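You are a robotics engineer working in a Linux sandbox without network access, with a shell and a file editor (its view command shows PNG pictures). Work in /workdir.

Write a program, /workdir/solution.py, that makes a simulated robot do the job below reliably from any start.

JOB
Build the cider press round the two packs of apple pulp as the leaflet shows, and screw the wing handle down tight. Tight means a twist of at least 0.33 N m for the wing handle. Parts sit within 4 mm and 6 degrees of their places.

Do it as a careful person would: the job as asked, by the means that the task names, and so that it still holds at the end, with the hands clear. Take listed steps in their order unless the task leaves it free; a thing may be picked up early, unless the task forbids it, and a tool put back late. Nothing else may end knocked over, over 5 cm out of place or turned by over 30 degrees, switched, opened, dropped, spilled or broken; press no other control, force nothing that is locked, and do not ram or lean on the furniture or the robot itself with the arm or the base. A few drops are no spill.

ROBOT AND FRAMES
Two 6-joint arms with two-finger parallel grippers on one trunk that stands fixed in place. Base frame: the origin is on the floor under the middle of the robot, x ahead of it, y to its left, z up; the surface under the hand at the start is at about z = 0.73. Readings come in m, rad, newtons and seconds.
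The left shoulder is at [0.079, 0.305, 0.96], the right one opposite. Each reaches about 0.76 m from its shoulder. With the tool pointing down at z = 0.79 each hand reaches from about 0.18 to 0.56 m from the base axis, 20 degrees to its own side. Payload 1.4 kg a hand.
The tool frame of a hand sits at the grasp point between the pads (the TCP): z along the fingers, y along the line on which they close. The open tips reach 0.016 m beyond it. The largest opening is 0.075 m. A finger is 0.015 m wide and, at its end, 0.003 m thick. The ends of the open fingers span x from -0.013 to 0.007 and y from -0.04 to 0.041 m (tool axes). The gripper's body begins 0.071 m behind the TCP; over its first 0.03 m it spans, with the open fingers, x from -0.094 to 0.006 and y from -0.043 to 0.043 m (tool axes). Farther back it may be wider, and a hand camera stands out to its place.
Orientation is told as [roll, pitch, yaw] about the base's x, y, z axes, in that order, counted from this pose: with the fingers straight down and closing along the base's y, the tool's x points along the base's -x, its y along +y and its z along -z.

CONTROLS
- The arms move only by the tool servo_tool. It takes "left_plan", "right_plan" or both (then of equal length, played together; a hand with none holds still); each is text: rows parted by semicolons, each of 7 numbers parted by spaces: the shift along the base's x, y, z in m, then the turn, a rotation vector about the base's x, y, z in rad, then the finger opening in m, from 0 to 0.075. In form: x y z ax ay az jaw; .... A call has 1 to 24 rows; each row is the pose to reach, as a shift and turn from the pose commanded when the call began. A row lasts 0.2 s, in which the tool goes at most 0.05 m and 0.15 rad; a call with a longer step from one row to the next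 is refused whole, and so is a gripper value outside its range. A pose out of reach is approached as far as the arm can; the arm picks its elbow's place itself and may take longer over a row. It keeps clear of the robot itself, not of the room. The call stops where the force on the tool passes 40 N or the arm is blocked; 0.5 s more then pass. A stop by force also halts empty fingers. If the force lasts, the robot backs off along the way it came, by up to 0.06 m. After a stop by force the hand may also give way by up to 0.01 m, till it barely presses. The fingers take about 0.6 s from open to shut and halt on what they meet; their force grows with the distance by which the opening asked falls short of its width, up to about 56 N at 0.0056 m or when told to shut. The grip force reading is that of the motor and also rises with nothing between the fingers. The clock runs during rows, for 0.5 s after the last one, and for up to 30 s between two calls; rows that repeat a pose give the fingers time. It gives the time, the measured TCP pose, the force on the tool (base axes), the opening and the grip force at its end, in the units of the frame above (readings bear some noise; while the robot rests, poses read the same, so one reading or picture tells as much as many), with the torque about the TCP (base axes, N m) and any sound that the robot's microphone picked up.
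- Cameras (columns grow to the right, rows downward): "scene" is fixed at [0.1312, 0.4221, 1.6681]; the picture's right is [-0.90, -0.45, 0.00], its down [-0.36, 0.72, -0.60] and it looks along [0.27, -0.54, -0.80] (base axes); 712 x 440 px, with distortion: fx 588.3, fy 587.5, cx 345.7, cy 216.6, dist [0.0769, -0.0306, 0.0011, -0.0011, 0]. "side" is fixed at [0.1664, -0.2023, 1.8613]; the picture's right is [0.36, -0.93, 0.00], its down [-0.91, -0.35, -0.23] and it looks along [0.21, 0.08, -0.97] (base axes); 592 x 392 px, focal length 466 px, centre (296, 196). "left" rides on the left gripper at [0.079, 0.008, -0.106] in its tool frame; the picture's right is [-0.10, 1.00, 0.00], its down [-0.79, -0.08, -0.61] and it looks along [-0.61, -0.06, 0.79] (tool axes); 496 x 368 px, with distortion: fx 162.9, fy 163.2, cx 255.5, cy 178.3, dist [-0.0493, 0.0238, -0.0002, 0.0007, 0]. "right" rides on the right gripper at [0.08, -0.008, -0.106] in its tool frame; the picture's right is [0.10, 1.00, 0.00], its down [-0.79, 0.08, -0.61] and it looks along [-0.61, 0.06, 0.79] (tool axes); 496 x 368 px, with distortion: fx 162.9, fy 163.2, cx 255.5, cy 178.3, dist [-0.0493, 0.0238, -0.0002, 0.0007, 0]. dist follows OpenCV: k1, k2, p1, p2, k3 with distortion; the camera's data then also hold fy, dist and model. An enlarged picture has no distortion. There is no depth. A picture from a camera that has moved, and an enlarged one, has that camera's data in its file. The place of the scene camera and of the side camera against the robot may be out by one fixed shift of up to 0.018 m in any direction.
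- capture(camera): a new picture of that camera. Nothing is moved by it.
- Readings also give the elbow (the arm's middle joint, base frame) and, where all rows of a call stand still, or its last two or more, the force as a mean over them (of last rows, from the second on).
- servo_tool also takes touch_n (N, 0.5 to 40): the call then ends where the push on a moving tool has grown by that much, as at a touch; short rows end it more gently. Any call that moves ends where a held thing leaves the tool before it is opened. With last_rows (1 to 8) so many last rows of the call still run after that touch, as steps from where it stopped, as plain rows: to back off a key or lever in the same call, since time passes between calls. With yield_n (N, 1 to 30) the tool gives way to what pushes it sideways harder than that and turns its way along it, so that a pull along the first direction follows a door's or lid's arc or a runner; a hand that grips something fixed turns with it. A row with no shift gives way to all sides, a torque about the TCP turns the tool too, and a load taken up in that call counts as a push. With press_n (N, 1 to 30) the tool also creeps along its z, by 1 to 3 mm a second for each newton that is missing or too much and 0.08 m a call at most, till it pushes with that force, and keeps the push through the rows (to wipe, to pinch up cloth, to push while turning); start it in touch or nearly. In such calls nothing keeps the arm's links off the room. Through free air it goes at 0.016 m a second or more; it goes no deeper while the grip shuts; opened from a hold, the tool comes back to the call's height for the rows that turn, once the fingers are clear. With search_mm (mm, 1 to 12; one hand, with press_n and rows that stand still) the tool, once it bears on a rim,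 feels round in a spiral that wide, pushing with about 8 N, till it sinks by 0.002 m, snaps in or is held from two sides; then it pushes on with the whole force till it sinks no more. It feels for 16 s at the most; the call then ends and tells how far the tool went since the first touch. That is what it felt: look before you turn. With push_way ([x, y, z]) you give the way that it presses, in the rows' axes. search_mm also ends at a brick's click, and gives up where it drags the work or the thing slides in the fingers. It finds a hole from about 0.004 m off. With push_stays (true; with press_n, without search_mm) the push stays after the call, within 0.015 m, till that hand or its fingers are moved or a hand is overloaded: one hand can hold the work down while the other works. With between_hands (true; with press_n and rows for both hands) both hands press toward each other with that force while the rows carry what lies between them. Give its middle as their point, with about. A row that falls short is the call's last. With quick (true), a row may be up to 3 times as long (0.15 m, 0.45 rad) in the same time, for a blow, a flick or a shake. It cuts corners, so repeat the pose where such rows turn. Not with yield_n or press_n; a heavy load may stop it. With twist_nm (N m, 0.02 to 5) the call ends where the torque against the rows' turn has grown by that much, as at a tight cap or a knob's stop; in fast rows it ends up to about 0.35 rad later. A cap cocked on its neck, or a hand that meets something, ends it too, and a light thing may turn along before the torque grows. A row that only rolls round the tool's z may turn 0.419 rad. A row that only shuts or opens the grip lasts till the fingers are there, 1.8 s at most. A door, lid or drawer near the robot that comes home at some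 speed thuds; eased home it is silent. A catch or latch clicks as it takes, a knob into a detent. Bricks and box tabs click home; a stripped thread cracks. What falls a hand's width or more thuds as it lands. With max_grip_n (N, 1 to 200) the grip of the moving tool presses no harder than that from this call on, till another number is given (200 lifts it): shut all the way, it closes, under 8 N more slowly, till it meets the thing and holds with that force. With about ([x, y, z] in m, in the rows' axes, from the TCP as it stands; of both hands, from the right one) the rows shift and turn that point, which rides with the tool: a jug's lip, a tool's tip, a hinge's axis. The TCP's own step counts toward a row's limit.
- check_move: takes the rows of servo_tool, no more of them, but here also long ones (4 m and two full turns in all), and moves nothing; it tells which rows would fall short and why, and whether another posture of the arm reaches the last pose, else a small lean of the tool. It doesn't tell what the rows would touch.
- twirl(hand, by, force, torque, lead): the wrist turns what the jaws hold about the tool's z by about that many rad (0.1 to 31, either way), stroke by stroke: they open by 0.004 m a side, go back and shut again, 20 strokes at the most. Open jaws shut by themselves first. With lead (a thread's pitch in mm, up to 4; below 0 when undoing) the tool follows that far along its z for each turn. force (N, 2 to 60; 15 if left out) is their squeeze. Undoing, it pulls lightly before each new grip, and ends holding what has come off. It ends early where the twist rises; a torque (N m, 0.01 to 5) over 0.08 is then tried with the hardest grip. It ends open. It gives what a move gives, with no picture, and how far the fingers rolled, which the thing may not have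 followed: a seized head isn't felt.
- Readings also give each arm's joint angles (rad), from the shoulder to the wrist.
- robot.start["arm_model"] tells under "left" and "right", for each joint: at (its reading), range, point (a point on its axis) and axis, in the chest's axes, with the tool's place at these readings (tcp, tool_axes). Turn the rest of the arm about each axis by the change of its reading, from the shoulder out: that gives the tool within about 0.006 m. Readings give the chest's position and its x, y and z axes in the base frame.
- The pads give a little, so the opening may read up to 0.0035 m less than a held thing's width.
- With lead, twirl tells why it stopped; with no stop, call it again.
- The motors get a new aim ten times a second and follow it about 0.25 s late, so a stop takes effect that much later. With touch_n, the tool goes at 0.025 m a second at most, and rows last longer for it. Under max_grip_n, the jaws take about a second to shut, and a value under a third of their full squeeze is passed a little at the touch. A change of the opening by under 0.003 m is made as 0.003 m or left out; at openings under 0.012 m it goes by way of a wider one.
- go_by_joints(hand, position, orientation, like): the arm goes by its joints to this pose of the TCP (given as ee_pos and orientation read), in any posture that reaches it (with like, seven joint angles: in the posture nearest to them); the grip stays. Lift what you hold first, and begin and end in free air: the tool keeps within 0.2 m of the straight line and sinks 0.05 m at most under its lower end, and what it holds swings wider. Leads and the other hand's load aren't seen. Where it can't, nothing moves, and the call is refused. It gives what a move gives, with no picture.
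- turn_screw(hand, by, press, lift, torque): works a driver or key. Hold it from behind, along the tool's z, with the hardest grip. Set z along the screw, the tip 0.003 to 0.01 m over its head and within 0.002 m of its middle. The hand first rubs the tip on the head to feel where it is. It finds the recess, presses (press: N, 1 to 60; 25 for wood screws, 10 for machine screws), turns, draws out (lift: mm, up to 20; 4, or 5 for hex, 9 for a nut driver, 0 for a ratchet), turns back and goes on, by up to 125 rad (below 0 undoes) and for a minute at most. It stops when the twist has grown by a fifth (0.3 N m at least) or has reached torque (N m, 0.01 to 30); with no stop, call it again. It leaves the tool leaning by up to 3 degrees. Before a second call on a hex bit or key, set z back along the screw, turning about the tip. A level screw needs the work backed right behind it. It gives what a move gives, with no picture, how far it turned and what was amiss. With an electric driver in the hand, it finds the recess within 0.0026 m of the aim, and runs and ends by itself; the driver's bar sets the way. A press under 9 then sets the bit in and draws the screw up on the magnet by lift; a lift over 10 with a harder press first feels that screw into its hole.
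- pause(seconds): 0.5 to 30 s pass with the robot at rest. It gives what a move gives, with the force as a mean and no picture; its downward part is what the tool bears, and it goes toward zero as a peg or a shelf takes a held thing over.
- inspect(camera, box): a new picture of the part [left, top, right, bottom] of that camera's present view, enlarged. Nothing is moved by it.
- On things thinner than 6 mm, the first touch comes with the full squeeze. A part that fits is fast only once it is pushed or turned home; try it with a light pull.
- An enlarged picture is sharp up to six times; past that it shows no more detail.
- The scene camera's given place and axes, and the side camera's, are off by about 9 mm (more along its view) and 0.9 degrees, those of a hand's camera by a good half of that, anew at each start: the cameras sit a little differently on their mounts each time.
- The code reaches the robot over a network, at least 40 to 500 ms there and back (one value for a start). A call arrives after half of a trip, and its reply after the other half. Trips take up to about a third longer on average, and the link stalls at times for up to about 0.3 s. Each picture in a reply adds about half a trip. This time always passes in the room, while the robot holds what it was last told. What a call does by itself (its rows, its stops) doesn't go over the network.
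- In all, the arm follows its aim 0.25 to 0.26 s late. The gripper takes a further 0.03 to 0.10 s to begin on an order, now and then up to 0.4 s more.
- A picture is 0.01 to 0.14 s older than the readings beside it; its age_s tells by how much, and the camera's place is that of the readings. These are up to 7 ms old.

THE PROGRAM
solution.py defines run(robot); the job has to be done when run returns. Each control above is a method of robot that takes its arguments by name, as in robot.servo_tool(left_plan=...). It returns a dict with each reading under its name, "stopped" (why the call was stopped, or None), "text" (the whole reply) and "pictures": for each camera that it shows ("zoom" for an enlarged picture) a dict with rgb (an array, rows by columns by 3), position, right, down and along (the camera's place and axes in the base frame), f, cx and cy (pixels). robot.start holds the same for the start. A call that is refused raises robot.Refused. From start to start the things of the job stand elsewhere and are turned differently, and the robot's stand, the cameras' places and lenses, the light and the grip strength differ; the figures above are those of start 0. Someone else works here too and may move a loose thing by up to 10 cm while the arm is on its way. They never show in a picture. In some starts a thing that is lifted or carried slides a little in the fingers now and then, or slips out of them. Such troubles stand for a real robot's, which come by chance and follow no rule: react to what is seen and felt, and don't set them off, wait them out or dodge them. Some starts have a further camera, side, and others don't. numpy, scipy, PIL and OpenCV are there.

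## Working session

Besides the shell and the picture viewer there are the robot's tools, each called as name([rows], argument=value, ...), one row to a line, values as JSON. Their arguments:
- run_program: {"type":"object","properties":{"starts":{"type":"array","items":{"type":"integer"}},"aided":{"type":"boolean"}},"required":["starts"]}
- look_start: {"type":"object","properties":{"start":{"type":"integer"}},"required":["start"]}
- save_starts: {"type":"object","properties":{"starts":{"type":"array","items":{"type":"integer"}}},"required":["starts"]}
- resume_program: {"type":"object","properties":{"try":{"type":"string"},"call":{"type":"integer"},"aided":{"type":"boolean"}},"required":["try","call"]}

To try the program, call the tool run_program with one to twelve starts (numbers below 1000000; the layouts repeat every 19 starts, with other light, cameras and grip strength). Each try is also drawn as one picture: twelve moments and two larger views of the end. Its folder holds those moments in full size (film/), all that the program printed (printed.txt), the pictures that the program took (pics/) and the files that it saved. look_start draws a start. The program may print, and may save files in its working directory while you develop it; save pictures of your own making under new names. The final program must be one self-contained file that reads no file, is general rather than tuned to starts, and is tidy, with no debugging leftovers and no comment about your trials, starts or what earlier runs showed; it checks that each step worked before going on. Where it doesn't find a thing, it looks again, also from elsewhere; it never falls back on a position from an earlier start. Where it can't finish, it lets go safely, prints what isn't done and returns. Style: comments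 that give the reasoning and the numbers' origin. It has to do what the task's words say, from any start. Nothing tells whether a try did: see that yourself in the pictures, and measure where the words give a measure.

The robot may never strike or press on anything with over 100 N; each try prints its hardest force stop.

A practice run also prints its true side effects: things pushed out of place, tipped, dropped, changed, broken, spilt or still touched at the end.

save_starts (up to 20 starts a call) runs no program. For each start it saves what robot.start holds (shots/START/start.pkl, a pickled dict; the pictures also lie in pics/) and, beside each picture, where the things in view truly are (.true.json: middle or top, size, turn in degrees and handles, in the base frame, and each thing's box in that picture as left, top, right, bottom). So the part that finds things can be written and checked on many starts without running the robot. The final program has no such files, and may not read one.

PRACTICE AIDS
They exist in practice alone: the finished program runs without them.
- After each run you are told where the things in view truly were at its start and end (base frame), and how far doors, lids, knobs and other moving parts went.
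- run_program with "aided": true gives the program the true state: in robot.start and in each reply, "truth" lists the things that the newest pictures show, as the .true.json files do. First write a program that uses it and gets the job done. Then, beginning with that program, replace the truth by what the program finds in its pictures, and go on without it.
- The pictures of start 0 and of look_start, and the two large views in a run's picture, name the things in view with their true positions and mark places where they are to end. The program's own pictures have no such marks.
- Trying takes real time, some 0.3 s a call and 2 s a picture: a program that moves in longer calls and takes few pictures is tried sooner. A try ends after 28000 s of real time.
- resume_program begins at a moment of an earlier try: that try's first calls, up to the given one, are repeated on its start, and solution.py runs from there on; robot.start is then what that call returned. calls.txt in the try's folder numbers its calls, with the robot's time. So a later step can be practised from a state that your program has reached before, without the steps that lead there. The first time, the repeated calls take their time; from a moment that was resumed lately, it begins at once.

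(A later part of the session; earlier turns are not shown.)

```bash
cd /workdir && cat src/a_geom.py src/b_kin.py src/c_shape.py
```

```text
import contextlib
import copy
import heapq
import itertools
import math

import cv2
import numpy as np
from scipy.linalg import block_diag
from scipy.spatial.transform import Rotation

UP = np.array([0.0, 0.0, 1.0])
TOOL_DOWN = np.diag([-1.0, 1.0, -1.0])    # tool axes at roll = pitch = yaw = 0
DEG = math.pi / 180


def rot(v):
    """Rotation matrix of a rotation vector."""
    return cv2.Rodrigues(np.asarray(v, float).reshape(3, 1))[0]


def rotvec(R):
    return Rotation.from_matrix(R).as_rotvec()


def rx(a):
    return rot([a, 0, 0])


def ry(a):
    return rot([0, a, 0])


def rz(a):
    return rot([0, 0, a])


def pose(R=None, p=(0, 0, 0)):
    T = np.eye(4)
    if R is not None:
        T[:3, :3] = R
    T[:3, 3] = p
    return T


def inv(T):
    out = T.copy()
    out[..., :3, :3] = np.swapaxes(T[..., :3, :3], -1, -2)
    out[..., :3, 3] = -np.einsum("...ji,...j->...i", T[..., :3, :3], T[..., :3, 3])
    return out


def apply(T, pts):
    """Points moved by one pose, or by each of a stack of poses."""
    shift = T[:3, 3] if T.ndim == 2 else T[:, None, :3, 3]
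    return np.asarray(pts, float) @ np.swapaxes(T[..., :3, :3], -1, -2) + shift


def nudged(T, twist):
    """T shifted and turned by a small twist along and about its own axes."""
    return T @ pose(rot(twist[3:]), twist[:3])


def twist_of(T):
    return np.r_[T[:3, 3], rotvec(T[:3, :3])]


def adjoint(T):
    """Carries a twist from the frame T into the outer frame."""
    A = np.zeros((6, 6))
    A[:3, :3] = A[3:, 3:] = T[:3, :3]
    A[:3, 3:] = np.cross(T[:3, 3], T[:3, :3].T).T
    return A


def turned(T, v, about):
    """T turned by the rotation vector v (outer axes) about the point `about`."""
    R = rot(v)
    return pose(R @ T[:3, :3], R @ (T[:3, 3] - about) + about)


def blend(A, B, s):
    v = rotvec(B[:3, :3] @ A[:3, :3].T)
    return pose(rot(v * s) @ A[:3, :3], A[:3, 3] + s * (B[:3, 3] - A[:3, 3]))


def gap(A, B):
    """Shift and turn (outer axes) that lead from pose A to pose B."""
    return B[:3, 3] - A[:3, 3], rotvec(B[:3, :3] @ A[:3, :3].T)


def unit(v):
    v = np.asarray(v, float)
    return v / (np.linalg.norm(v) + 1e-12)


def norm(v):
    return float(np.linalg.norm(v))


def wrap(a, period=2 * math.pi):
    return (a + period / 2) % period - period / 2


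def yaw_of(T):
    return math.atan2(T[1, 0] - T[0, 1], T[0, 0] + T[1, 1])


def tilt_of(T):
    return math.acos(min(1.0, max(-1.0, T[2, 2])))


def shifted(T, shifts):
    """Copies of the pose or poses T, moved by `shifts` (outer axes)."""
    shifts = np.asarray(shifts, float)
    out = np.broadcast_to(T, np.broadcast_shapes(T.shape[:-2], shifts.shape[:-1]) + (4, 4)).copy()
    out[..., :3, 3] += shifts
    return out




# ---------------------------------------------------------------- kinematics
# Link lengths from robot.start["arm_model"], turned back to the posture with an
# upright upper arm and the tool straight down. Joint angles are counted from
# that posture and have the same sense on both arms: swivel, shoulder, elbow,
# wrist pitch, wrist yaw, roll.
SWIVEL_X, SWIVEL_Y, SHOULDER_OUT, SHOULDER_Z = 0.06, 0.3, 0.02, 0.96
UPPER, FORE, FORE_UP = 0.264, 0.245, 0.06
WRIST, TOOL_LEN, TOOL_OFF = 0.074, 0.1663, 0.044
FORE_LEN, FORE_ANGLE = math.hypot(FORE, FORE_UP), math.atan2(FORE_UP, FORE)
Q_LOW = np.array([-2.58, -1.535, -1.32, -3.106, -1.535, -2.059])
Q_HIGH = np.array([2.58, 2.059, 1.483, -0.035, 1.535, 2.059])
JOINT_AXES = [2, 1, 1, 1, 0, 2]
LINKS = [(SHOULDER_OUT, 0, 0), (0, 0, UPPER), (FORE, 0, FORE_UP), (0, 0, -WRIST), (0, 0, 0), (-TOOL_OFF, 0, -TOOL_LEN)]
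SIDE = {"left": 1, "right": -1}


def joints_of(hand, reading):
    s, h = SIDE[hand], math.pi / 2
    a = reading
    return np.array([-s * a[0], a[1], a[3] - h, a[4] - h, s * (a[5] - h), s * a[6]])


def links(hand, q):
    """Frames [..., 7, 4, 4] of the six joints, each after its turn, and of the tool."""
    q = np.asarray(q, float)
    T = pose(None, [SWIVEL_X, SIDE[hand] * SWIVEL_Y, SHOULDER_Z])
    frames = []
    for n, (k, link) in enumerate(zip(JOINT_AXES, LINKS)):
        i, j = (k + 1) % 3, (k + 2) % 3
        turn = np.tile(np.eye(4), q.shape[:-1] + (1, 1))
        turn[..., i, i] = turn[..., j, j] = np.cos(q[..., n])
        turn[..., j, i], turn[..., i, j] = np.sin(q[..., n]), -np.sin(q[..., n])
        frames.append(T @ turn)
        T = frames[-1] @ pose(None, link)
    return np.stack(frames + [T @ pose(TOOL_DOWN)], -3)


def fk(hand, q):
    return links(hand, q)[..., 6, :, :]


def joint_twists(hand, q):
    """The twist (base frame, about its origin) of the tool for a unit turn of each joint, as columns."""
    frames = links(hand, q)
    axes = frames[np.arange(6), :3, JOINT_AXES]
    return np.c_[np.cross(frames[:6, :3, 3], axes), axes].T


def ik(hand, T, bias=np.zeros(6)):
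    """Joint angles (elbow up) for tool poses T[..., 4, 4], and the reserve of each.

    The reserve is the smallest distance to a joint's limit or to the stretched
    elbow, in rad; it is negative for a pose out of reach. The limits hold for
    the motors' readings, which are short of the true angles by `bias`.
    """
    x, z, p = T[..., :3, 0], T[..., :3, 2], T[..., :3, 3]
    w = p - TOOL_OFF * x - TOOL_LEN * z
    dx, dy = w[..., 0] - SWIVEL_X, w[..., 1] - SIDE[hand] * SWIVEL_Y
    swivel = np.arctan2(dy, dx)
    c, s = np.cos(swivel), np.sin(swivel)
    zu, zv = c * z[..., 0] + s * z[..., 1], c * z[..., 1] - s * z[..., 0]
    pitch = np.arctan2(-zu, -z[..., 2])
    yaw = np.arcsin(np.clip(zv, -1, 1))
    u = np.hypot(dx, dy) - SHOULDER_OUT + WRIST * np.sin(pitch)
    h = w[..., 2] - SHOULDER_Z + WRIST * np.cos(pitch)
    span = np.hypot(u, h)
    bend = np.arccos(np.clip((span ** 2 - UPPER ** 2 - FORE_LEN ** 2) / (2 * UPPER * FORE_LEN), -1, 1))
    shoulder = np.arctan2(u, h) - np.arctan2(FORE_LEN * np.sin(bend), UPPER + FORE_LEN * np.cos(bend))
    elbow = bend - (math.pi / 2 - FORE_ANGLE)
    xu, xv = c * x[..., 0] + s * x[..., 1], c * x[..., 1] - s * x[..., 0]
    ahead = np.cos(pitch) * xu - np.sin(pitch) * x[..., 2]
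    above = np.sin(pitch) * xu + np.cos(pitch) * x[..., 2]
    roll = np.arctan2(-(np.cos(yaw) * xv + np.sin(yaw) * above), -ahead)
    q = np.stack([swivel, shoulder, elbow, pitch - shoulder - elbow, yaw, roll], -1)
    reserve = np.minimum(q - bias - Q_LOW, Q_HIGH - q + bias).min(-1)
    reserve = np.minimum(reserve, bend - bias[2] - 0.25 - 10 * np.maximum(span - UPPER - FORE_LEN, 0))
    # With the wrist near the swivel's axis the joints wander.
    return q, np.minimum(reserve, 4 * (np.hypot(dx, dy) - 0.09))


# -------------------------------------------------------------------- shapes
class Convex:
    """The points with normals @ x <= offsets, and within `radius` of an upright axis if given."""

    def __init__(self, normals, offsets, radius=None, centre=(0, 0)):
        self.normals, self.offsets = np.array(normals, float), np.array(offsets, float)
        self.radius, self.centre = radius, np.array(centre, float)

    def span(self, origin, rays):
        """Where the rays origin + t * rays go in and come out."""
        along = rays @ self.normals.T
        along = np.where(np.abs(along) < 1e-12, 1e-12, along)
        t = (self.offsets - self.normals @ origin) / along
        enter, leave = np.where(along < 0, t, -1e9).max(1), np.where(along > 0, t, 1e9).min(1)
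        if self.radius:
            o, d = origin[:2] - self.centre, rays[:, :2]
            a, b = (d * d).sum(1) + 1e-15, d @ o
            root = np.sqrt(np.maximum(b * b - a * (o @ o - self.radius ** 2), 0))
            enter, leave = np.maximum(enter, (-b - root) / a), np.minimum(leave, (-b + root) / a)
        return enter, leave

    def distance(self, pts):
        """Signed distance of points, a lower bound near the corners."""
        d = (pts @ self.normals.T - self.offsets).max(-1)
        if self.radius:
            d = np.maximum(d, np.linalg.norm(pts[..., :2] - self.centre, axis=-1) - self.radius)
        return d


def slab(z0, z1, radius=None, centre=(0, 0)):
    return Convex([-UP, UP], [-z0, z1], radius, centre)


def oblong(x0, x1, y0, y1, yaw=0.0):
    return np.array([[x0, y0], [x1, y0], [x1, y1], [x0, y1]]) @ rz(yaw)[:2, :2].T


def bow(radius, flat, z, facets):
    """Corners of the part of a circle beyond x = flat."""
    a = np.linspace(-1, 1, facets + 1) * math.acos(flat / radius)
    return np.c_[radius * np.cos(a), radius * np.sin(a), np.full(len(a), z)]


class Shape:
    """A part as solids (each less an optional hollow) and as samples of its edges.

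    An edge sample is a row of: point, tangent, the normals of its two faces,
    the radius to which the edge is rounded, the number of its stretch, and how it
    shows: 0 always, 1 only as a contour, 2 never.
    """

    def __init__(self, step=0.002):
        self.step = step
        self.solids, self.barrels, self.edges = [], [], np.zeros((0, 15))

    def add_edge(self, pts, tangent, n1, n2, bevel, soft=0):
        rows = np.zeros((len(pts), 15))
        rows[:, 0:3], rows[:, 3:6], rows[:, 6:9], rows[:, 9:12] = pts, tangent, n1, n2
        # Samples share a number, and so their errors, in stretches of about 20 mm.
        stretch = np.arange(len(pts)) * max(1, round(len(pts) * self.step / 0.02)) // len(pts)
        rows[:, 12], rows[:, 13], rows[:, 14] = bevel, len(self.edges) + stretch, soft
        self.edges = np.vstack([self.edges, rows])

    def line(self, a, b, n1, n2, bevel=0.0, soft=0):
        a, b = np.array(a, float), np.array(b, float)
        n = max(1, int(norm(b - a) / self.step + 0.137))
        self.add_edge(a + np.outer((np.arange(n) + 0.5) / n, b - a), unit(b - a), n1, n2, bevel, soft)

    def arc(self, radius, z, face, side=1, bevel=0.0, centre=(0, 0)):
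        n = max(16, int(2 * math.pi * radius / self.step + 0.137))
        a = 2 * math.pi * (np.arange(n) + 0.5) / n
        out = np.c_[np.cos(a), np.sin(a), np.zeros(n)]
        self.add_edge(radius * out + [*centre, z], np.cross(UP, out), side * out, face * UP, bevel)

    def walls(self, outline, z0, z1, bevel=0.0, side=1, edges="tbv"):
        """Top, bottom and vertical edges of an upright prism; returns the prism."""
        pts = np.c_[outline, np.zeros(len(outline))]
        normals = [unit(np.cross(b - a, UP)) for a, b in zip(pts, np.roll(pts, -1, 0))]
        for k, (a, b) in enumerate(zip(pts, np.roll(pts, -1, 0))):
            n, before = side * normals[k], side * normals[k - 1]
            if "t" in edges:
                self.line(a + z1 * UP, b + z1 * UP, n, UP, bevel)
            if "b" in edges:
                self.line(a + z0 * UP, b + z0 * UP, n, -UP, bevel)
            if "v" in edges:
                self.line(a + z0 * UP, a + z1 * UP, n, before, bevel)
        return Convex(normals + [-UP, UP], [n @ a for n, a in zip(normals, pts)] + [-z0, z1])

    def prism(self, outline, z0, z1, bevel=0.0, edges="tbv", hollow=None):
        self.solids.append((self.walls(outline, z0, z1, bevel, 1, edges), hollow))

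    def bore(self, radius, z0, z1, bevel=0.0, edges="tb"):
        for key, z, face in (("t", z1, 1), ("b", z0, -1)):
            if key in edges:
                self.arc(radius, z, face, -1, bevel)
        return slab(z0 - 1e-4, z1 + 1e-4, radius)

    def cylinder(self, radius, z0, z1, bevel=0.0, edges="tbv", hollow=None, centre=(0, 0)):
        for key, z, face in (("t", z1, 1), ("b", z0, -1)):
            if key in edges:
                self.arc(radius, z, face, 1, bevel, centre)
        if "v" in edges:
            self.barrels.append((radius, z0 + bevel, z1 - bevel, centre))
        self.solids.append((slab(z0, z1, radius, centre), hollow))

    def loft(self, rings, bevel=0.0, crease=0.8):
        """A convex body through rings of corners (anticlockwise about the way they are stacked).

        Edges whose faces meet at less than `crease` rad count only as contours.
        """
        rings = np.array(rings, float)
        after = np.roll(rings, -1, 1)
        sides = np.cross(after[1:] - rings[:-1], rings[1:] - after[:-1])
        sides /= np.linalg.norm(sides, axis=2, keepdims=True)
        ends = [sign * unit(np.cross(rings[k], after[k]).sum(0)) for sign, k in ((-1, 0), (1, -1))]
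        for i, j in np.ndindex(rings.shape[:2]):
            below = sides[i - 1, j] if i else ends[0]
            above = sides[i, j] if i < len(sides) else ends[1]
            edges = [(after[i, j], below, above)]
            if i < len(sides):
                edges.append((rings[i + 1, j], sides[i, j], sides[i, j - 1]))
            for end, n1, n2 in edges:
                self.line(rings[i, j], end, n1, n2, bevel, n1 @ n2 > math.cos(crease))
        normals = np.vstack([sides.reshape(-1, 3), ends])
        self.solids.append((Convex(normals, (rings.reshape(-1, 3) @ normals.T).max(0)), None))

    def done(self):
        """Work out the bounding box and the points by which contact is tested."""
        pts = [self.edges[:, :3]]
        for radius, z0, z1, centre in self.barrels:
            n = max(6, int(2 * math.pi * radius / 0.012))
            a, z = np.meshgrid(2 * math.pi * np.arange(n) / n, np.arange(z0, z1, 0.005))
            pts.append(np.c_[radius * np.cos(a.ravel()) + centre[0], radius * np.sin(a.ravel()) + centre[1], z.ravel()])
        pts = np.vstack(pts)
        self.low, self.high = pts.min(0), pts.max(0)
        self.middle, self.radius = (self.low + self.high) / 2, norm(self.high - self.low) / 2
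        self.corners = np.array([np.where(k, self.high, self.low) for k in np.ndindex(2, 2, 2)])
        self.points = pts[np.unique(np.round(pts / max(0.004, self.step)), axis=0, return_index=True)[1]]
        return self

    def outline(self, eye):
        """The edge samples that face the eye: points, tangents, edge numbers, the points before rounding."""
        e = self.edges
        ray = e[:, :3] - eye
        front1, front2 = (ray * e[:, 6:9]).sum(1) < 0, (ray * e[:, 9:12]).sum(1) < 0
        contour = front1 != front2
        # A rounded edge shows its contour, or its highlight, a little inside the sharp corner.
        middle = e[:, 6:9] + e[:, 9:12]
        out = np.where(contour[:, None], np.cross(ray, e[:, 3:6]), middle)
        out *= (np.where((out * middle).sum(1) < 0, -1, 1) / (np.linalg.norm(out, axis=1) + 1e-12))[:, None]
        inset = middle / np.maximum(1 + (e[:, 6:9] * e[:, 9:12]).sum(1), 0.3)[:, None]
        seen = (contour & (e[:, 14] < 2)) | (front1 & (e[:, 14] == 0))
        parts = [np.c_[e[:, :3] + e[:, 12:13] * (out - inset), e[:, 3:6], e[:, 13], e[:, :3]][seen]]
        for k, (radius, z0, z1, centre) in enumerate(self.barrels):
            to_eye = eye[:2] - centre
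            n = max(1, int((z1 - z0) / self.step + 0.137))
            for side in (-1, 1):
                a = math.atan2(to_eye[1], to_eye[0]) + side * math.acos(min(1, radius / (norm(to_eye) + 1e-9)))
                x, y = centre[0] + radius * math.cos(a), centre[1] + radius * math.sin(a)
                rows = np.tile([x, y, 0, 0, 0, 1, -100.0 * (2 * k + 1 + (side > 0)), x, y, 0], (n, 1))
                rows[:, 2] = rows[:, 9] = z0 + (z1 - z0) * (np.arange(n) + 0.5) / n
                parts.append(rows)
        rows = np.vstack(parts)
        return rows[:, :3], rows[:, 3:6], rows[:, 6], rows[:, 7:]

    def depth(self, origin, rays, graze=0.0):
        """First t at which each of the unit rays is inside the part for longer than `graze`."""
        first = np.full(len(rays), 1e9)
        to_middle = self.middle - origin
        near = np.nonzero(to_middle @ to_middle - (rays @ to_middle) ** 2 < self.radius ** 2)[0]
        for solid, hollow in self.solids if len(near) else ():
            enter, leave = solid.span(origin, rays[near])
            enter = np.maximum(enter, 0)
            if hollow is not None:
                h0, h1 = hollow.span(origin, rays[near])
                enter = np.where((h0 <= enter + graze) & (h1 > enter), h1, enter)
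            first[near] = np.where(leave - enter > graze, np.minimum(first[near], enter), first[near])
        return first

    def distance(self, pts):
        d = np.full(pts.shape[:-1], 1e9)
        for solid, hollow in self.solids:
            ds = solid.distance(pts)
            d = np.minimum(d, ds if hollow is None else np.maximum(ds, -hollow.distance(pts)))
        return d


def clearance(a, poses_a, b, poses_b, cap):
    """The gap between two shapes, up to `cap`, for each pair of poses [n, 4, 4] or [4, 4]."""
    a_in_b = (inv(poses_b) @ poses_a).reshape(-1, 4, 4)
    gaps = np.full(len(a_in_b), cap)
    sides = ((a, b, a_in_b), (b, a, inv(a_in_b)))
    near = np.ones(len(gaps), bool)
    for one, other, T in sides:
        box = apply(T, one.corners)
        near &= ((box.min(1) < other.high + cap) & (box.max(1) > other.low - cap)).all(1)
    near = np.nonzero(near)[0]
    for chunk in np.array_split(near, len(near) // 200 + 1) if len(near) else ():
        for one, other, T in sides:
            pts = apply(T[chunk], one.points)
            k, j = np.nonzero(((pts > other.low - cap) & (pts < other.high + cap)).all(2))
            np.minimum.at(gaps, chunk[k], other.distance(pts[k, j]))
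    return gaps
```

```bash
cd /workdir && cat src/e_parts.py
```

```text
# --------------------------------------------------------------------- parts
# All sizes are in metres and come from fitting these outlines to close pictures
# of the parts. Each part's frame has z up as it is fitted in the press, with its
# origin in the bottom face; round parts, packs and plates have it on their axis.
TABLE_Z, BOARD = 0.73, 0.009
SLOT_R, SLOT_TOP, PAN_FLOOR, SPINDLE_TOP = 0.0616, 0.047, 0.030, 0.2155
STAVE = np.array([0.011, 0.042, 0.115])
PACK_R, PACK_FLAT, PACK_H = 0.0482, 0.0082, 0.094
HOOP_LIP, PLATE_H, BLOCK_H, COLLAR_H, WING_H = 0.015, 0.037, 0.024, 0.014, 0.030


def pan_shape():
    """The spindle is the z axis, the spout points along -x and the rib runs along y."""
    s = Shape(0.003)
    s.arc(0.1006, 0.0447, 1, -1, 0.001)
    s.cylinder(0.107, 0.0275, 0.0447, 0.001, hollow=slab(PAN_FLOOR, 1, 0.1006))
    s.cylinder(0.0059, PAN_FLOOR, SPINDLE_TOP - 0.004, edges="v")
    s.cylinder(0.0042, SPINDLE_TOP - 0.004, SPINDLE_TOP, edges="t")
    for k in range(8):
        a = (k + 0.5) * math.pi / 4
        slot = s.walls(oblong(0.0563, 0.067, -0.0211, 0.0211, a), PAN_FLOOR, SLOT_TOP + 1e-5, 0.0006, -1, "t")
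        s.prism(oblong(0.0526, 0.072, -0.0246, 0.0246, a), PAN_FLOOR, SLOT_TOP, 0.0006, "t", slot)
    for a in (0, math.pi):
        s.prism(oblong(-0.0044, 0.0044, 0.007, 0.052, a), PAN_FLOOR, 0.0405, 0.0008, "t")
    gutter = s.walls(oblong(-0.14, -0.1, -0.012, 0.012), 0.026, 0.04, 0.0008, -1, "")
    s.prism(oblong(-0.1317, -0.1, -0.0157, 0.0157), 0.022, 0.038, 0.0008, "tbv", gutter)
    for k in range(4):
        a = (k + 0.5) * math.pi / 2
        s.cylinder(0.0135, 0, 0.029, 0, "b", centre=(0.0993 * math.cos(a), 0.0993 * math.sin(a)))
    return s.done()


def box_shape(x0, x1, y0, y1, z0, z1, bevel=0.0, step=0.002):
    s = Shape(step)
    s.prism(oblong(x0, x1, y0, y1), z0, z1, bevel)
    return s.done()


def stave_shape():
    """Both ends are chamfered all round."""
    s, (thick, wide, tall) = Shape(), STAVE * [0.5, 0.5, 1]
    rings = ((0.0016, 0), (0, 0.0032), (0, tall - 0.0032), (0.0016, tall))
    s.loft([np.c_[oblong(cut - thick, thick - cut, cut - wide, wide - cut), [z] * 4] for cut, z in rings], crease=0.3)
    return s.done()


def pack_shape():
    s = Shape(0.003)
    rings = ((0.0025, 0), (0, 0.008), (0, PACK_H - 0.008), (0.0025, PACK_H))
    s.loft([bow(PACK_R - inset, PACK_FLAT + inset, z, 10) for inset, z in rings])
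    return s.done()


def hoop_shape():
    """A skirt that goes round the staves, a lip that rests on them, and two tabs."""
    s = Shape(0.003)
    s.arc(0.0765, 0, -1)
    s.cylinder(0.076, 0, 0.018, 0.003, "tv", s.bore(0.0548, HOOP_LIP, 0.018, 0.0003))
    for a in (0, math.pi):
        s.prism(oblong(-0.0158, 0.0158, 0.0638, 0.0684, a), 0.018, 0.041, 0.0012)
    return s.done()


def plate_shape():
    s = Shape()
    s.loft([bow(0.0515, 0.0078, z, 12) for z in (0, 0.0132)], 0.0003)
    s.prism(oblong(0.0212, 0.0368, -0.0298, 0.0298), 0.0132, PLATE_H, 0.001)
    return s.done()


def block_shape():
    s = Shape()
    s.prism(oblong(-0.046, 0.046, -0.018, 0.018), 0, BLOCK_H, 0.0003, hollow=s.bore(0.0069, 0, BLOCK_H))
    return s.done()


def collar_shape():
    s = Shape()
    s.cylinder(0.019, 0, COLLAR_H, 0.0007, hollow=s.bore(0.0066, 0, COLLAR_H, 0.0007))
    return s.done()


def wing_shape():
    s = Shape()
    s.cylinder(0.015, 0, WING_H, 0.0007, hollow=s.bore(0.0061, 0, WING_H, 0.0005))
    for a in (0, math.pi):
        s.prism(oblong(-0.0055, 0.0055, 0.012, 0.0485, a), 0.013, WING_H, 0.0025)
    return s.done()


def rails_shape():
    """Four grooves across x, each for two staves, off the middle of a board and in its frame."""
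    s = Shape(0.004)
    for x in (np.arange(4) - 1.5) * 0.055 + 0.0393:
        for side in (-0.0109, 0.0109):
            s.prism(oblong(x + side - 0.0046, x + side + 0.0046, -0.08, 0.08), BOARD, 0.0316, 0.0005, "tv")
    return s.done()


def leaflet_shape():
    """An A3 card that leans back along x by 31 degrees, with its prop behind it."""
    s = Shape(0.012)
    s.loft([[[0.15, y, 0], [0, y, 0], [0.153, y, 0.2546]] for y in (-0.21, 0.21)])
    s.edges[s.edges[:, 0] > 0.601 * s.edges[:, 2] + 0.001, 14] = 2
    return s.done()


def finger_shape(sides, opening=0.0):
    """The fingers on the given sides (+1, -1) of the tool's y axis."""
    s = Shape()
    # In mm: z, then x of the back and of the front, then the thickness.
    layers = [(-57, -90, 10, 22), (-45, -86, 9.4, 17.8), (-35, -60, 8.7, 14.3), (-24, -37.8, 7.9, 10.3),
              (-12, -27.7, 7, 6.7), (9, -12.1, 5.5, 4.2), (16, -6, 5, 3.2)]
    for side in sides:
        rings = [np.c_[oblong(back, front, *sorted(side * (np.array([0.5, thick]) + 500 * opening))), [z] * 4] / 1000
                 for z, back, front, thick in layers]
        for pair in zip(rings, rings[1:]):
            s.loft(pair)
    # No edge shows where two layers meet, and near its root the finger is only roughly of this shape.
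    x, z, level = s.edges[:, 0], s.edges[:, 2], np.abs(s.edges[:, 5]) < 0.01
    s.edges[(level & (z < 0.015)) | (z < -0.045) | ((z < -0.024) & (x < 0)), 14] = 2
    return s.done()


def palm_shape():
    """The gripper's body and motor, in the tool's frame."""
    s = Shape(0.006)
    s.prism(oblong(-0.092, 0.008, -0.044, 0.044), -0.084, -0.057)
    s.cylinder(0.030, -0.2, -0.084, centre=(-TOOL_OFF, 0))
    return s.done()


def stalk_shape():
    """The hand's camera on its stalk, in the tool's frame."""
    s = Shape(0.006)
    s.prism(oblong(-0.02, 0.066, -0.016, 0.016), -0.125, -0.1)
    s.prism(oblong(0.064, 0.101, -0.024, 0.024), -0.131, -0.092)
    return s.done()


FINGERS, PALM, STALK = {side: finger_shape([side]) for side in (1, -1)}, palm_shape(), stalk_shape()
# Boxes round the upper arm, the forearm and the wrist, each with the joint whose frame it rides in.
LIMBS = [(1, box_shape(-0.035, 0.035, -0.045, 0.045, 0.04, UPPER + 0.04, step=0.015)),
         (2, box_shape(-0.04, FORE + 0.035, -0.04, 0.04, 0.015, FORE_UP + 0.035, step=0.015)),
         (3, box_shape(-0.04, 0.08, -0.036, 0.036, -WRIST - 0.035, 0.035, step=0.012))]

SHOULDER = Shape(0.01)
SHOULDER.cylinder(0.058, -0.085, 0.04, centre=(0.01, 0))
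SHOULDER.done()
# The palm, the camera and the limbs are known less well than the fingers, and count as that much larger.
MARGINS = {PALM: 0.002, STALK: 0.003, **{shape: 0.006 for _, shape in LIMBS}}


def hand_bodies(tool, opening):
    """Shapes and poses of the two fingers, the palm and the camera."""
    across = tool[..., :3, 1] * np.asarray(opening)[..., None] / 2
    return [(FINGERS[side], shifted(tool, side * across)) for side in FINGERS] + [(PALM, tool), (STALK, tool)]


def pinches(points, axis, width, cost=0.0, step=7.5):
    """Grips at `points` that close along the level `axis`, coming from every direction round it."""
    grips = []
    for point in np.array(points, float).reshape(-1, 3) / 1000:
        for angle in np.arange(-180, 180, step) * DEG:
            along = rot(np.multiply(axis, angle)) @ -UP
            # The middle of a pad's flat end lies 6 mm beyond the TCP.
            grips.append((pose(np.c_[np.cross(axis, along), axis, along], point - 0.006 * along), width / 1000, cost))
    return grips


class Kind:
    """A sort of part: its shape, the turns that leave it looking the same, and the ways to hold it.

    `rough` is how closely its outline follows the model.
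    """

    def __init__(self, name, shape, symmetry=1, grips=(), rough=0.0003):
        self.name, self.shape, self.rough = name, shape, rough
        self.turns = np.array([pose(rz(2 * math.pi * k / symmetry)) for k in range(symmetry)])
        if grips:
            tools, widths, costs = map(np.array, zip(*grips))
            gaps = [clearance(body, poses, shape, np.eye(4), 0.003) for body, poses in hand_bodies(tools, widths + 0.006)]
            free = np.min(gaps, 0) > 0.0015
            self.tools, self.widths, self.costs = tools[free], widths[free], costs[free]


def part_kinds():
    """Points are in mm in the part's frame; a grip costs more the less firmly it holds."""
    x, y = np.eye(3)[:2]
    stave, pack, hoop, plate, block, collar, wing = ([] for _ in range(7))
    for z, cost in ((111, 1.0), (106, 0.4), (98, 0.1), (85, 0.1), (65, 0.2), (48, 0.3)):
        stave += pinches([0, 0, z], y, 42, cost + 0.3) + pinches([0, 0, z], x, 11, cost)
        stave += pinches([[0, -12, z], [0, 12, z]], x, 11, cost + 0.3, 15)
    hoop += pinches([0, 66, 32], y, 5.3) + pinches([0, 66, 32], -y, 5.3)
    for sign in (1, -1):
        for off, width, cost in ((0, 40, 0), (10, 39.7, 0.1), (17, 38.5, 0.4), (23, 37, 1.0)):
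            for side in {off, -off}:
                pack += pinches([[8.2 + width / 2, side, z] for z in (84, 74, 55)], sign * x, width, cost)
        for a in np.arange(-60, 61, 20) * DEG:
            hoop += pinches(rz(a) @ [66, 0, 13], sign * rz(a) @ x, 21, 0.8, 15)
        for off, cost in ((0, 0), (11, 0.2), (21, 0.5)):
            plate += pinches([[29, side, 28] for side in {off, -off}], sign * x, 15.6, cost)
        plate += pinches([29, 0, 28], sign * y, 59.6, 0.2)
    for off, cost in ((0, 0), (14, 0.2), (28, 0.6)):
        block += pinches([[side, 0, 15] for side in {off, -off}], y, 36, cost)
    for z, cost in ((10, 0), (12, 0.2), (14, 0.6)):
        collar += pinches([0, 0, z], y, 38, cost)
    wing += pinches([0, 0, 16], x, 30) + pinches([0, 0, 22], x, 30, 0.2)
    wing += pinches([[0, 30, 22], [0, -30, 22]], x, 11, 0.5)
    return {kind.name: kind for kind in (
        Kind("pan", pan_shape()), Kind("rails", rails_shape(), rough=0.0006), Kind("leaflet", leaflet_shape(), rough=0.002),
        Kind("board", box_shape(-0.1513, 0.1513, -0.1153, 0.1153, 0, BOARD, 0.0005, 0.004), 2, rough=0.0006),
        Kind("stave", stave_shape(), 2, stave), Kind("pack", pack_shape(), 1, pack, 0.0015),
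        Kind("hoop", hoop_shape(), 2, hoop), Kind("plate", plate_shape(), 1, plate),
        Kind("block", block_shape(), 2, block), Kind("collar", collar_shape(), 24, collar),
        Kind("wing", wing_shape(), 2, wing))}
```

```bash
cd /workdir && cat src/f_belief.py src/g_arm.py
```

```text
# -------------------------------------------------------------------- belief
class Belief:
    """One Kalman filter over the errors of everything whose pose matters.

    Cameras, arms and things all enrol here. A picture tells how a thing lies
    against a camera; the filter shares the surprise out among them, so the arms
    and cameras get calibrated by the same looks that find the parts.
    """

    def __init__(self):
        self.cov = np.zeros((0, 0))
        self.members = []

    def enrol(self, member, spread):
        start = len(self.cov)
        self.cov = block_diag(self.cov, np.diag(np.square(spread)))
        self.members.append(member)
        return slice(start, len(self.cov))

    def retire(self, member):
        keep = np.r_[:member.slot.start, member.slot.stop:len(self.cov)]
        self.cov, size = self.cov[np.ix_(keep, keep)], len(self.cov) - len(keep)
        place = self.members.index(member)
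        del self.members[place]
        for later in self.members[place:]:
            later.slot = slice(later.slot.start - size, later.slot.stop - size)

    @contextlib.contextmanager
    def trial(self):
        """Whatever is taken in meanwhile is forgotten again."""
        cov, members, states = self.cov.copy(), list(self.members), [dict(vars(member)) for member in self.members]
        yield
        self.cov, self.members = cov, members
        for member, state in zip(members, states):
            vars(member).update(state)

    def relation(self, frame, other):
        """How the twist of `frame` against `other` (None: the base), in its own axes, hangs on the errors."""
        return adjoint(inv(frame.T)) @ (frame.jacobian() - (other.jacobian() if other else 0))

    def spread(self, frame, other):
        H = self.relation(frame, other)
        return H @ self.cov @ H.T

    def fuse(self, frame, other, seen, info, pull=np.zeros(6)):
        """Take in that `frame` lies at `seen` in `other`; info and pull are the fit's curvature and slope."""
        applied = np.zeros(len(self.cov))
        for _ in range(3):
            H = self.relation(frame, other)
            miss = twist_of(inv(frame.T) @ (other.T if other else np.eye(4)) @ seen)
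            PH = self.cov @ H.T
            gain = PH @ np.linalg.inv(np.eye(6) + info @ H @ PH)
            errors = gain @ (info @ (miss + H @ applied) + pull)
            for member in self.members:
                member.correct((errors - applied)[member.slot])
            applied = errors
        self.cov -= gain @ info @ PH.T
        self.cov = (self.cov + self.cov.T) / 2


class Frame:
    """A pose in a parent frame (None: the base), with an uncertain twist in its own axes."""

    def __init__(self, belief, parent, local, spread):
        self.belief, self.parent, self.local = belief, parent, local
        self.slot = belief.enrol(self, spread)

    @property
    def T(self):
        return self.parent.T @ self.local if self.parent else self.local

    def jacobian(self):
        J = self.parent.jacobian() if self.parent else np.zeros((6, len(self.belief.cov)))
        J[:, self.slot] += adjoint(self.T)
        return J

    def correct(self, errors):
        self.local = nudged(self.local, errors)

    def attach(self, parent):
        """From now on ride with `parent`."""
        H, cov = self.belief.relation(self, parent), self.belief.cov
        self.local = inv(parent.T) @ self.T if parent else self.T
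        self.parent = parent
        cov[self.slot] = H @ cov
        cov[:, self.slot] = cov @ H.T

    def loosen(self, spread, axes=None):
        """Allow for an unseen shift and turn along and about `axes` (its own if None)."""
        A = np.eye(6) if axes is None else adjoint(inv(self.T) @ axes)
        self.belief.cov[self.slot, self.slot] += A @ np.diag(np.square(spread)) @ A.T

    def reset(self, parent, local, spread, axes=None):
        """Forget what was known, and start anew."""
        self.parent, self.local = parent, local
        self.belief.cov[self.slot] = self.belief.cov[:, self.slot] = 0
        self.loosen(spread, axes)


def spread6(shift, turn):
    """Six spreads from one or three for the shift (mm) and for the turn (degrees)."""
    return np.r_[np.ones(3) * shift / 1000, np.ones(3) * turn * DEG]


# ---------------------------------------------------------------------- arms
class Trouble(Exception):
    """A step did not go as planned."""


def room(bodies, obstacles, cap=0.012):
    """For each pose of the moving bodies, the least gap to the obstacles, up to `cap`."""
    boxes = np.array([apply(T, shape.corners) for shape, T in obstacles])
    lows, highs = boxes.min(1), boxes.max(1)
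    gaps = np.full(len(bodies[0][1]), cap)
    for shape, poses in bodies:
        extra = MARGINS.get(shape, 0.0)
        box = apply(poses, shape.corners)
        near = ((box.min(1)[:, None] < highs + cap + extra) & (box.max(1)[:, None] > lows - cap - extra)).all(2)
        for k in np.nonzero(near.any(0))[0]:
            rows = np.nonzero(near[:, k] & (gaps > 0))[0]
            if len(rows):
                gaps[rows] = np.minimum(gaps[rows], clearance(shape, poses[rows], *obstacles[k], cap + extra) - extra)
    return gaps


class Arm:
    """One arm: where its tool truly is, and moves to true poses.

    The true joint angles are the read ones plus fixed offsets (the task gives 2
    to 6 degrees at the tool) plus a sag in proportion to the weight's lever about
    each joint; the swivel, which no weight bears on, lags by its backlash instead.
    The whole arm also stands a little shifted and tilted. What is left
    is play, a twist of the tool that fades as it moves. The read angles in turn
    trail the aim as springs do, and by their friction.
    """

    PLAY = spread6(0.9, 0.17)
    GIVE = 1 / np.array([80, 80, 80, 11, 10, 10])    # rad per N m, from how far the joints trail under a known weight
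    HAND_WEIGHT, HAND_CENTRE, BACKLASH = 9.0, np.array([-0.028, 0, -0.1]), 0.002

    def __init__(self, robot, belief, hand):
        self.robot, self.belief, self.hand = robot, belief, hand
        # Offsets, sags, play and stand; means and spreads are from fitting this model to pictures of the pan.
        self.errors = np.r_[np.zeros(6), self.BACKLASH, 0.03, 0.01, 0.05, 0.11, 0.1, np.zeros(12)]
        offsets, sags = [0.012, 0.015, 0.015, 0.065, 0.04, 0.04], [0.0006, 0.015, 0.025, 0.04, 0.04, 0.07]
        self.trim, self.swivel = np.zeros(6), 0.0
        self.slot = belief.enrol(self, np.r_[offsets, sags, self.PLAY, spread6(4, [0.3, 0.7, 0.05])])
        self.foot = pose(None, [SWIVEL_X, SIDE[hand] * SWIVEL_Y, SHOULDER_Z])
        self.reading = self.held = None
        self.load = 0.0, np.zeros(3)    # the weight that the tool bears, and its centre
        self.read(robot.start)
        self.aim, self.jaw = self.reading, 0.075
        # At the start the TCP is only millimetres off its reading, so the shift all but cancels the offsets there.
        mix = np.eye(24)
        mix[18:21, :6] = -(adjoint(pose(None, -self.T[:3, 3])) @ joint_twists(hand, self.q))[:3]
        belief.cov[self.slot, self.slot] = mix @ belief.cov[self.slot, self.slot] @ mix.T

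    def read(self, reply, aims=()):
        self.angles = joints_of(self.hand, reply[self.hand + "_joint angles"])
        turn = Rotation.from_euler("xyz", reply[self.hand + "_orientation"]).as_matrix()
        # The pose and the joint angles are read with separate noise, so their mean is better than either.
        reading = blend(pose(turn @ TOOL_DOWN, reply[self.hand + "_ee_pos"]), fk(self.hand, self.angles), 0.4)
        self.opening = reply[self.hand + "_finger_gap"]
        self.force, self.torque = (np.array(reply[self.hand + key]) for key in ("_wrist_force", "_wrist_torque"))
        if self.reading is not None:
            shift, turn = gap(self.reading, reading)
            keep = math.exp(-norm(shift) / 0.08 - norm(turn) / 0.4 - 0.06 * (norm(shift) > 0.00025))
            play, cov = slice(self.slot.start + 12, self.slot.start + 18), self.belief.cov
            self.errors[12:18] *= keep
            cov[play] *= keep
            cov[:, play] *= keep
            cov[play, play] += np.diag(self.PLAY ** 2) * (1 - keep ** 2)
        self.reading = reading
        self.swing(ik(self.hand, np.array([*aims, reading]))[0][:, 0])
        self.levers = self.levers_at(self.angles)
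        self.residue = inv(fk(self.hand, self.angles)) @ reading
        self.correct(0)

    def swing(self, angles):
        """Follow the swivel's outer side through the motor's angles; it only moves once the backlash is taken up."""
        for angle in [*angles[np.abs(angles - angles[-1]) > 0.015], angles[-1]]:
            self.swivel = np.clip(self.swivel, angle - self.BACKLASH, angle + self.BACKLASH)
        self.slack = (self.swivel - angles[-1]) / self.BACKLASH

    def torques(self, q, force, point, twist=np.zeros(3)):
        """The joint torques with which `point` (tool frame) exerts a force and a twist (base axes)."""
        return joint_twists(self.hand, q).T @ np.r_[force, np.cross(apply(fk(self.hand, q), point), force) + twist]

    def levers_at(self, q):
        weight, centre = self.load
        levers = self.torques(q, -UP, self.HAND_CENTRE) + self.torques(q, -UP * weight / self.HAND_WEIGHT, centre)
        return np.r_[self.slack, levers[1:]]

    def correct(self, errors):
        self.errors = self.errors + errors
        self.q = self.angles + self.errors[:6] + self.errors[6:12] * self.levers
        self.stand = nudged(self.foot, self.errors[18:]) @ inv(self.foot)
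        self.T = nudged(self.tool_at(self.q) @ self.residue, self.errors[12:18])

    def jacobian(self):
        J, twists = np.zeros((6, len(self.belief.cov))), adjoint(self.stand) @ joint_twists(self.hand, self.q)
        J[:, self.slot] = np.c_[twists, twists * self.levers, adjoint(self.T), adjoint(self.stand @ self.foot)]
        return J

    def tool_at(self, q):
        return self.stand @ fk(self.hand, q)

    def solve(self, T):
        """The true joint angles for true tool poses, and their reserve."""
        return ik(self.hand, inv(self.stand) @ T, self.q - self.angles)

    def bodies(self, q=None, opening=None, tool=None):
        """Shapes and poses of the fingers, palm, camera and limbs, now or at other joint angles."""
        frames = self.stand @ links(self.hand, self.q if q is None else q)
        if tool is None:
            tool = self.T if q is None else frames[..., 6, :, :]
        return (hand_bodies(tool, self.opening if opening is None else opening)
                + [(shape, frames[..., joint, :, :]) for joint, shape in LIMBS])

    def room(self, q, opening, obstacles, cap, load=None):
        """For each posture, the least gap to the obstacles and to the arm's own root; `load` is a shape and its grip."""
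        bodies = self.bodies(q, np.broadcast_to(opening, len(q)))
        carried = [(load[0], bodies[2][1] @ load[1])] if load else []
        gaps = room(bodies + carried, obstacles, cap)
        for shape, poses in bodies[:4] + carried:
            for own in ((SHOULDER, self.stand @ links(self.hand, q)[:, 0]), bodies[4]):
                gaps = np.minimum(gaps, clearance(shape, poses, *own, cap))
        return gaps

    def command(self, q):
        """The joint aims that, but for friction, hold the load at the true angles q."""
        read = q - self.errors[:6] - self.errors[6:12] * self.levers_at(q - (self.q - self.angles))
        return read + self.GIVE * self.torques(q, UP * self.load[0], self.load[1])

    def aim_for(self, T, force=np.zeros(3), point=np.zeros(3), twist=np.zeros(3)):
        """The aim that has the tool at the true pose T, pushing with `force` at `point` and twisting."""
        q = self.solve(T)[0]
        return fk(self.hand, self.command(q) + self.trim + self.GIVE * self.torques(q, force, point, twist))

    def retrim(self):
        """In free air, put down to friction whatever the tool now trails its aim."""
        self.trim = np.clip(ik(self.hand, self.aim)[0] - self.command(self.solve(self.T)[0]), -0.04, 0.04)

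    def run(self, aims, **options):
        """Command a row for each of `aims`; returns why it stopped, or None."""
        for k in range(0, len(aims), 24):
            rows = [np.r_[np.concatenate(gap(self.aim, T)), self.jaw] for T in aims[k:k + 24]]
            plan = "; ".join(" ".join(f"{value:.5f}" for value in row) for row in rows)
            reply = self.robot.servo_tool(**{self.hand + "_plan": plan}, **options)
            self.read(reply, [] if reply["stopped"] else aims[k:k + 24])
            stopped = reply["stopped"] or ("out of reach" if f"{self.hand} hand out of reach" in reply["text"] else None)
            self.aim = self.reading if stopped else aims[k:k + 24][-1]
            if stopped:
                return stopped
        return None

    def paced(self, aims, pace):
        """Rows from the present aim through `aims`, of at most `pace` m and 4 rad a metre of it, easing in and out."""
        aims = [self.aim, *aims]
        steps = [max(norm(d) / pace, norm(w) / min(0.14, 4 * pace + 0.02), 1e-6)
                 for d, w in map(gap, aims, aims[1:])]
        marks = np.r_[0, np.cumsum(steps)]
        n = math.ceil(marks[-1] + (1.0 if marks[-1] > 1 else 0))
        speed = np.ones(n)
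        speed[[0, -1]] = 0.5 if n > 2 else 1
        rows = []
        for mark in np.cumsum(speed) / speed.sum() * marks[-1]:
            k = min(np.searchsorted(marks, mark) - 1, len(steps) - 1)
            rows.append(blend(aims[k], aims[k + 1], (mark - marks[k]) / steps[k]))
        return rows

    def move(self, aims, pace):
        # The wrist still creeps for some tenths of a second, which would spoil the next picture.
        stopped = self.run(self.paced(aims, pace) + [aims[-1]] * 2)
        if stopped:
            raise Trouble(f"the {self.hand} arm was stopped: {stopped}")

    def follow(self, path):
        """Go through true joint angles in free air."""
        self.trim = np.zeros(6)
        self.move([fk(self.hand, self.command(q)) for q in path], 0.03 if self.held else 0.042)

    def line(self, T, pace=0.015, **push):
        """Go straight to the true pose T."""
        shift, turn = gap(self.T, T)
        n = 1 + int(norm(shift) / 0.03 + norm(turn) / 0.2)
        self.move([self.aim_for(blend(self.T, T, (k + 1) / n), **push) for k in range(n)], pace)

    def settle(self, T, within=0.0012, point=np.zeros(3), tries=4):
        """Go straight to T in free air, and on till `point` (tool frame) is `within` of its place."""
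        for _ in range(tries):
            self.retrim()
            if norm(apply(self.T, point) - apply(T, point)) < within and norm(gap(self.T, T)[1]) < 8 * within:
                break
            self.line(T)

    def fingers(self, opening, **options):
        self.jaw = min(0.075, max(0.0, opening))
        self.run([self.aim] * 2, **options)
```

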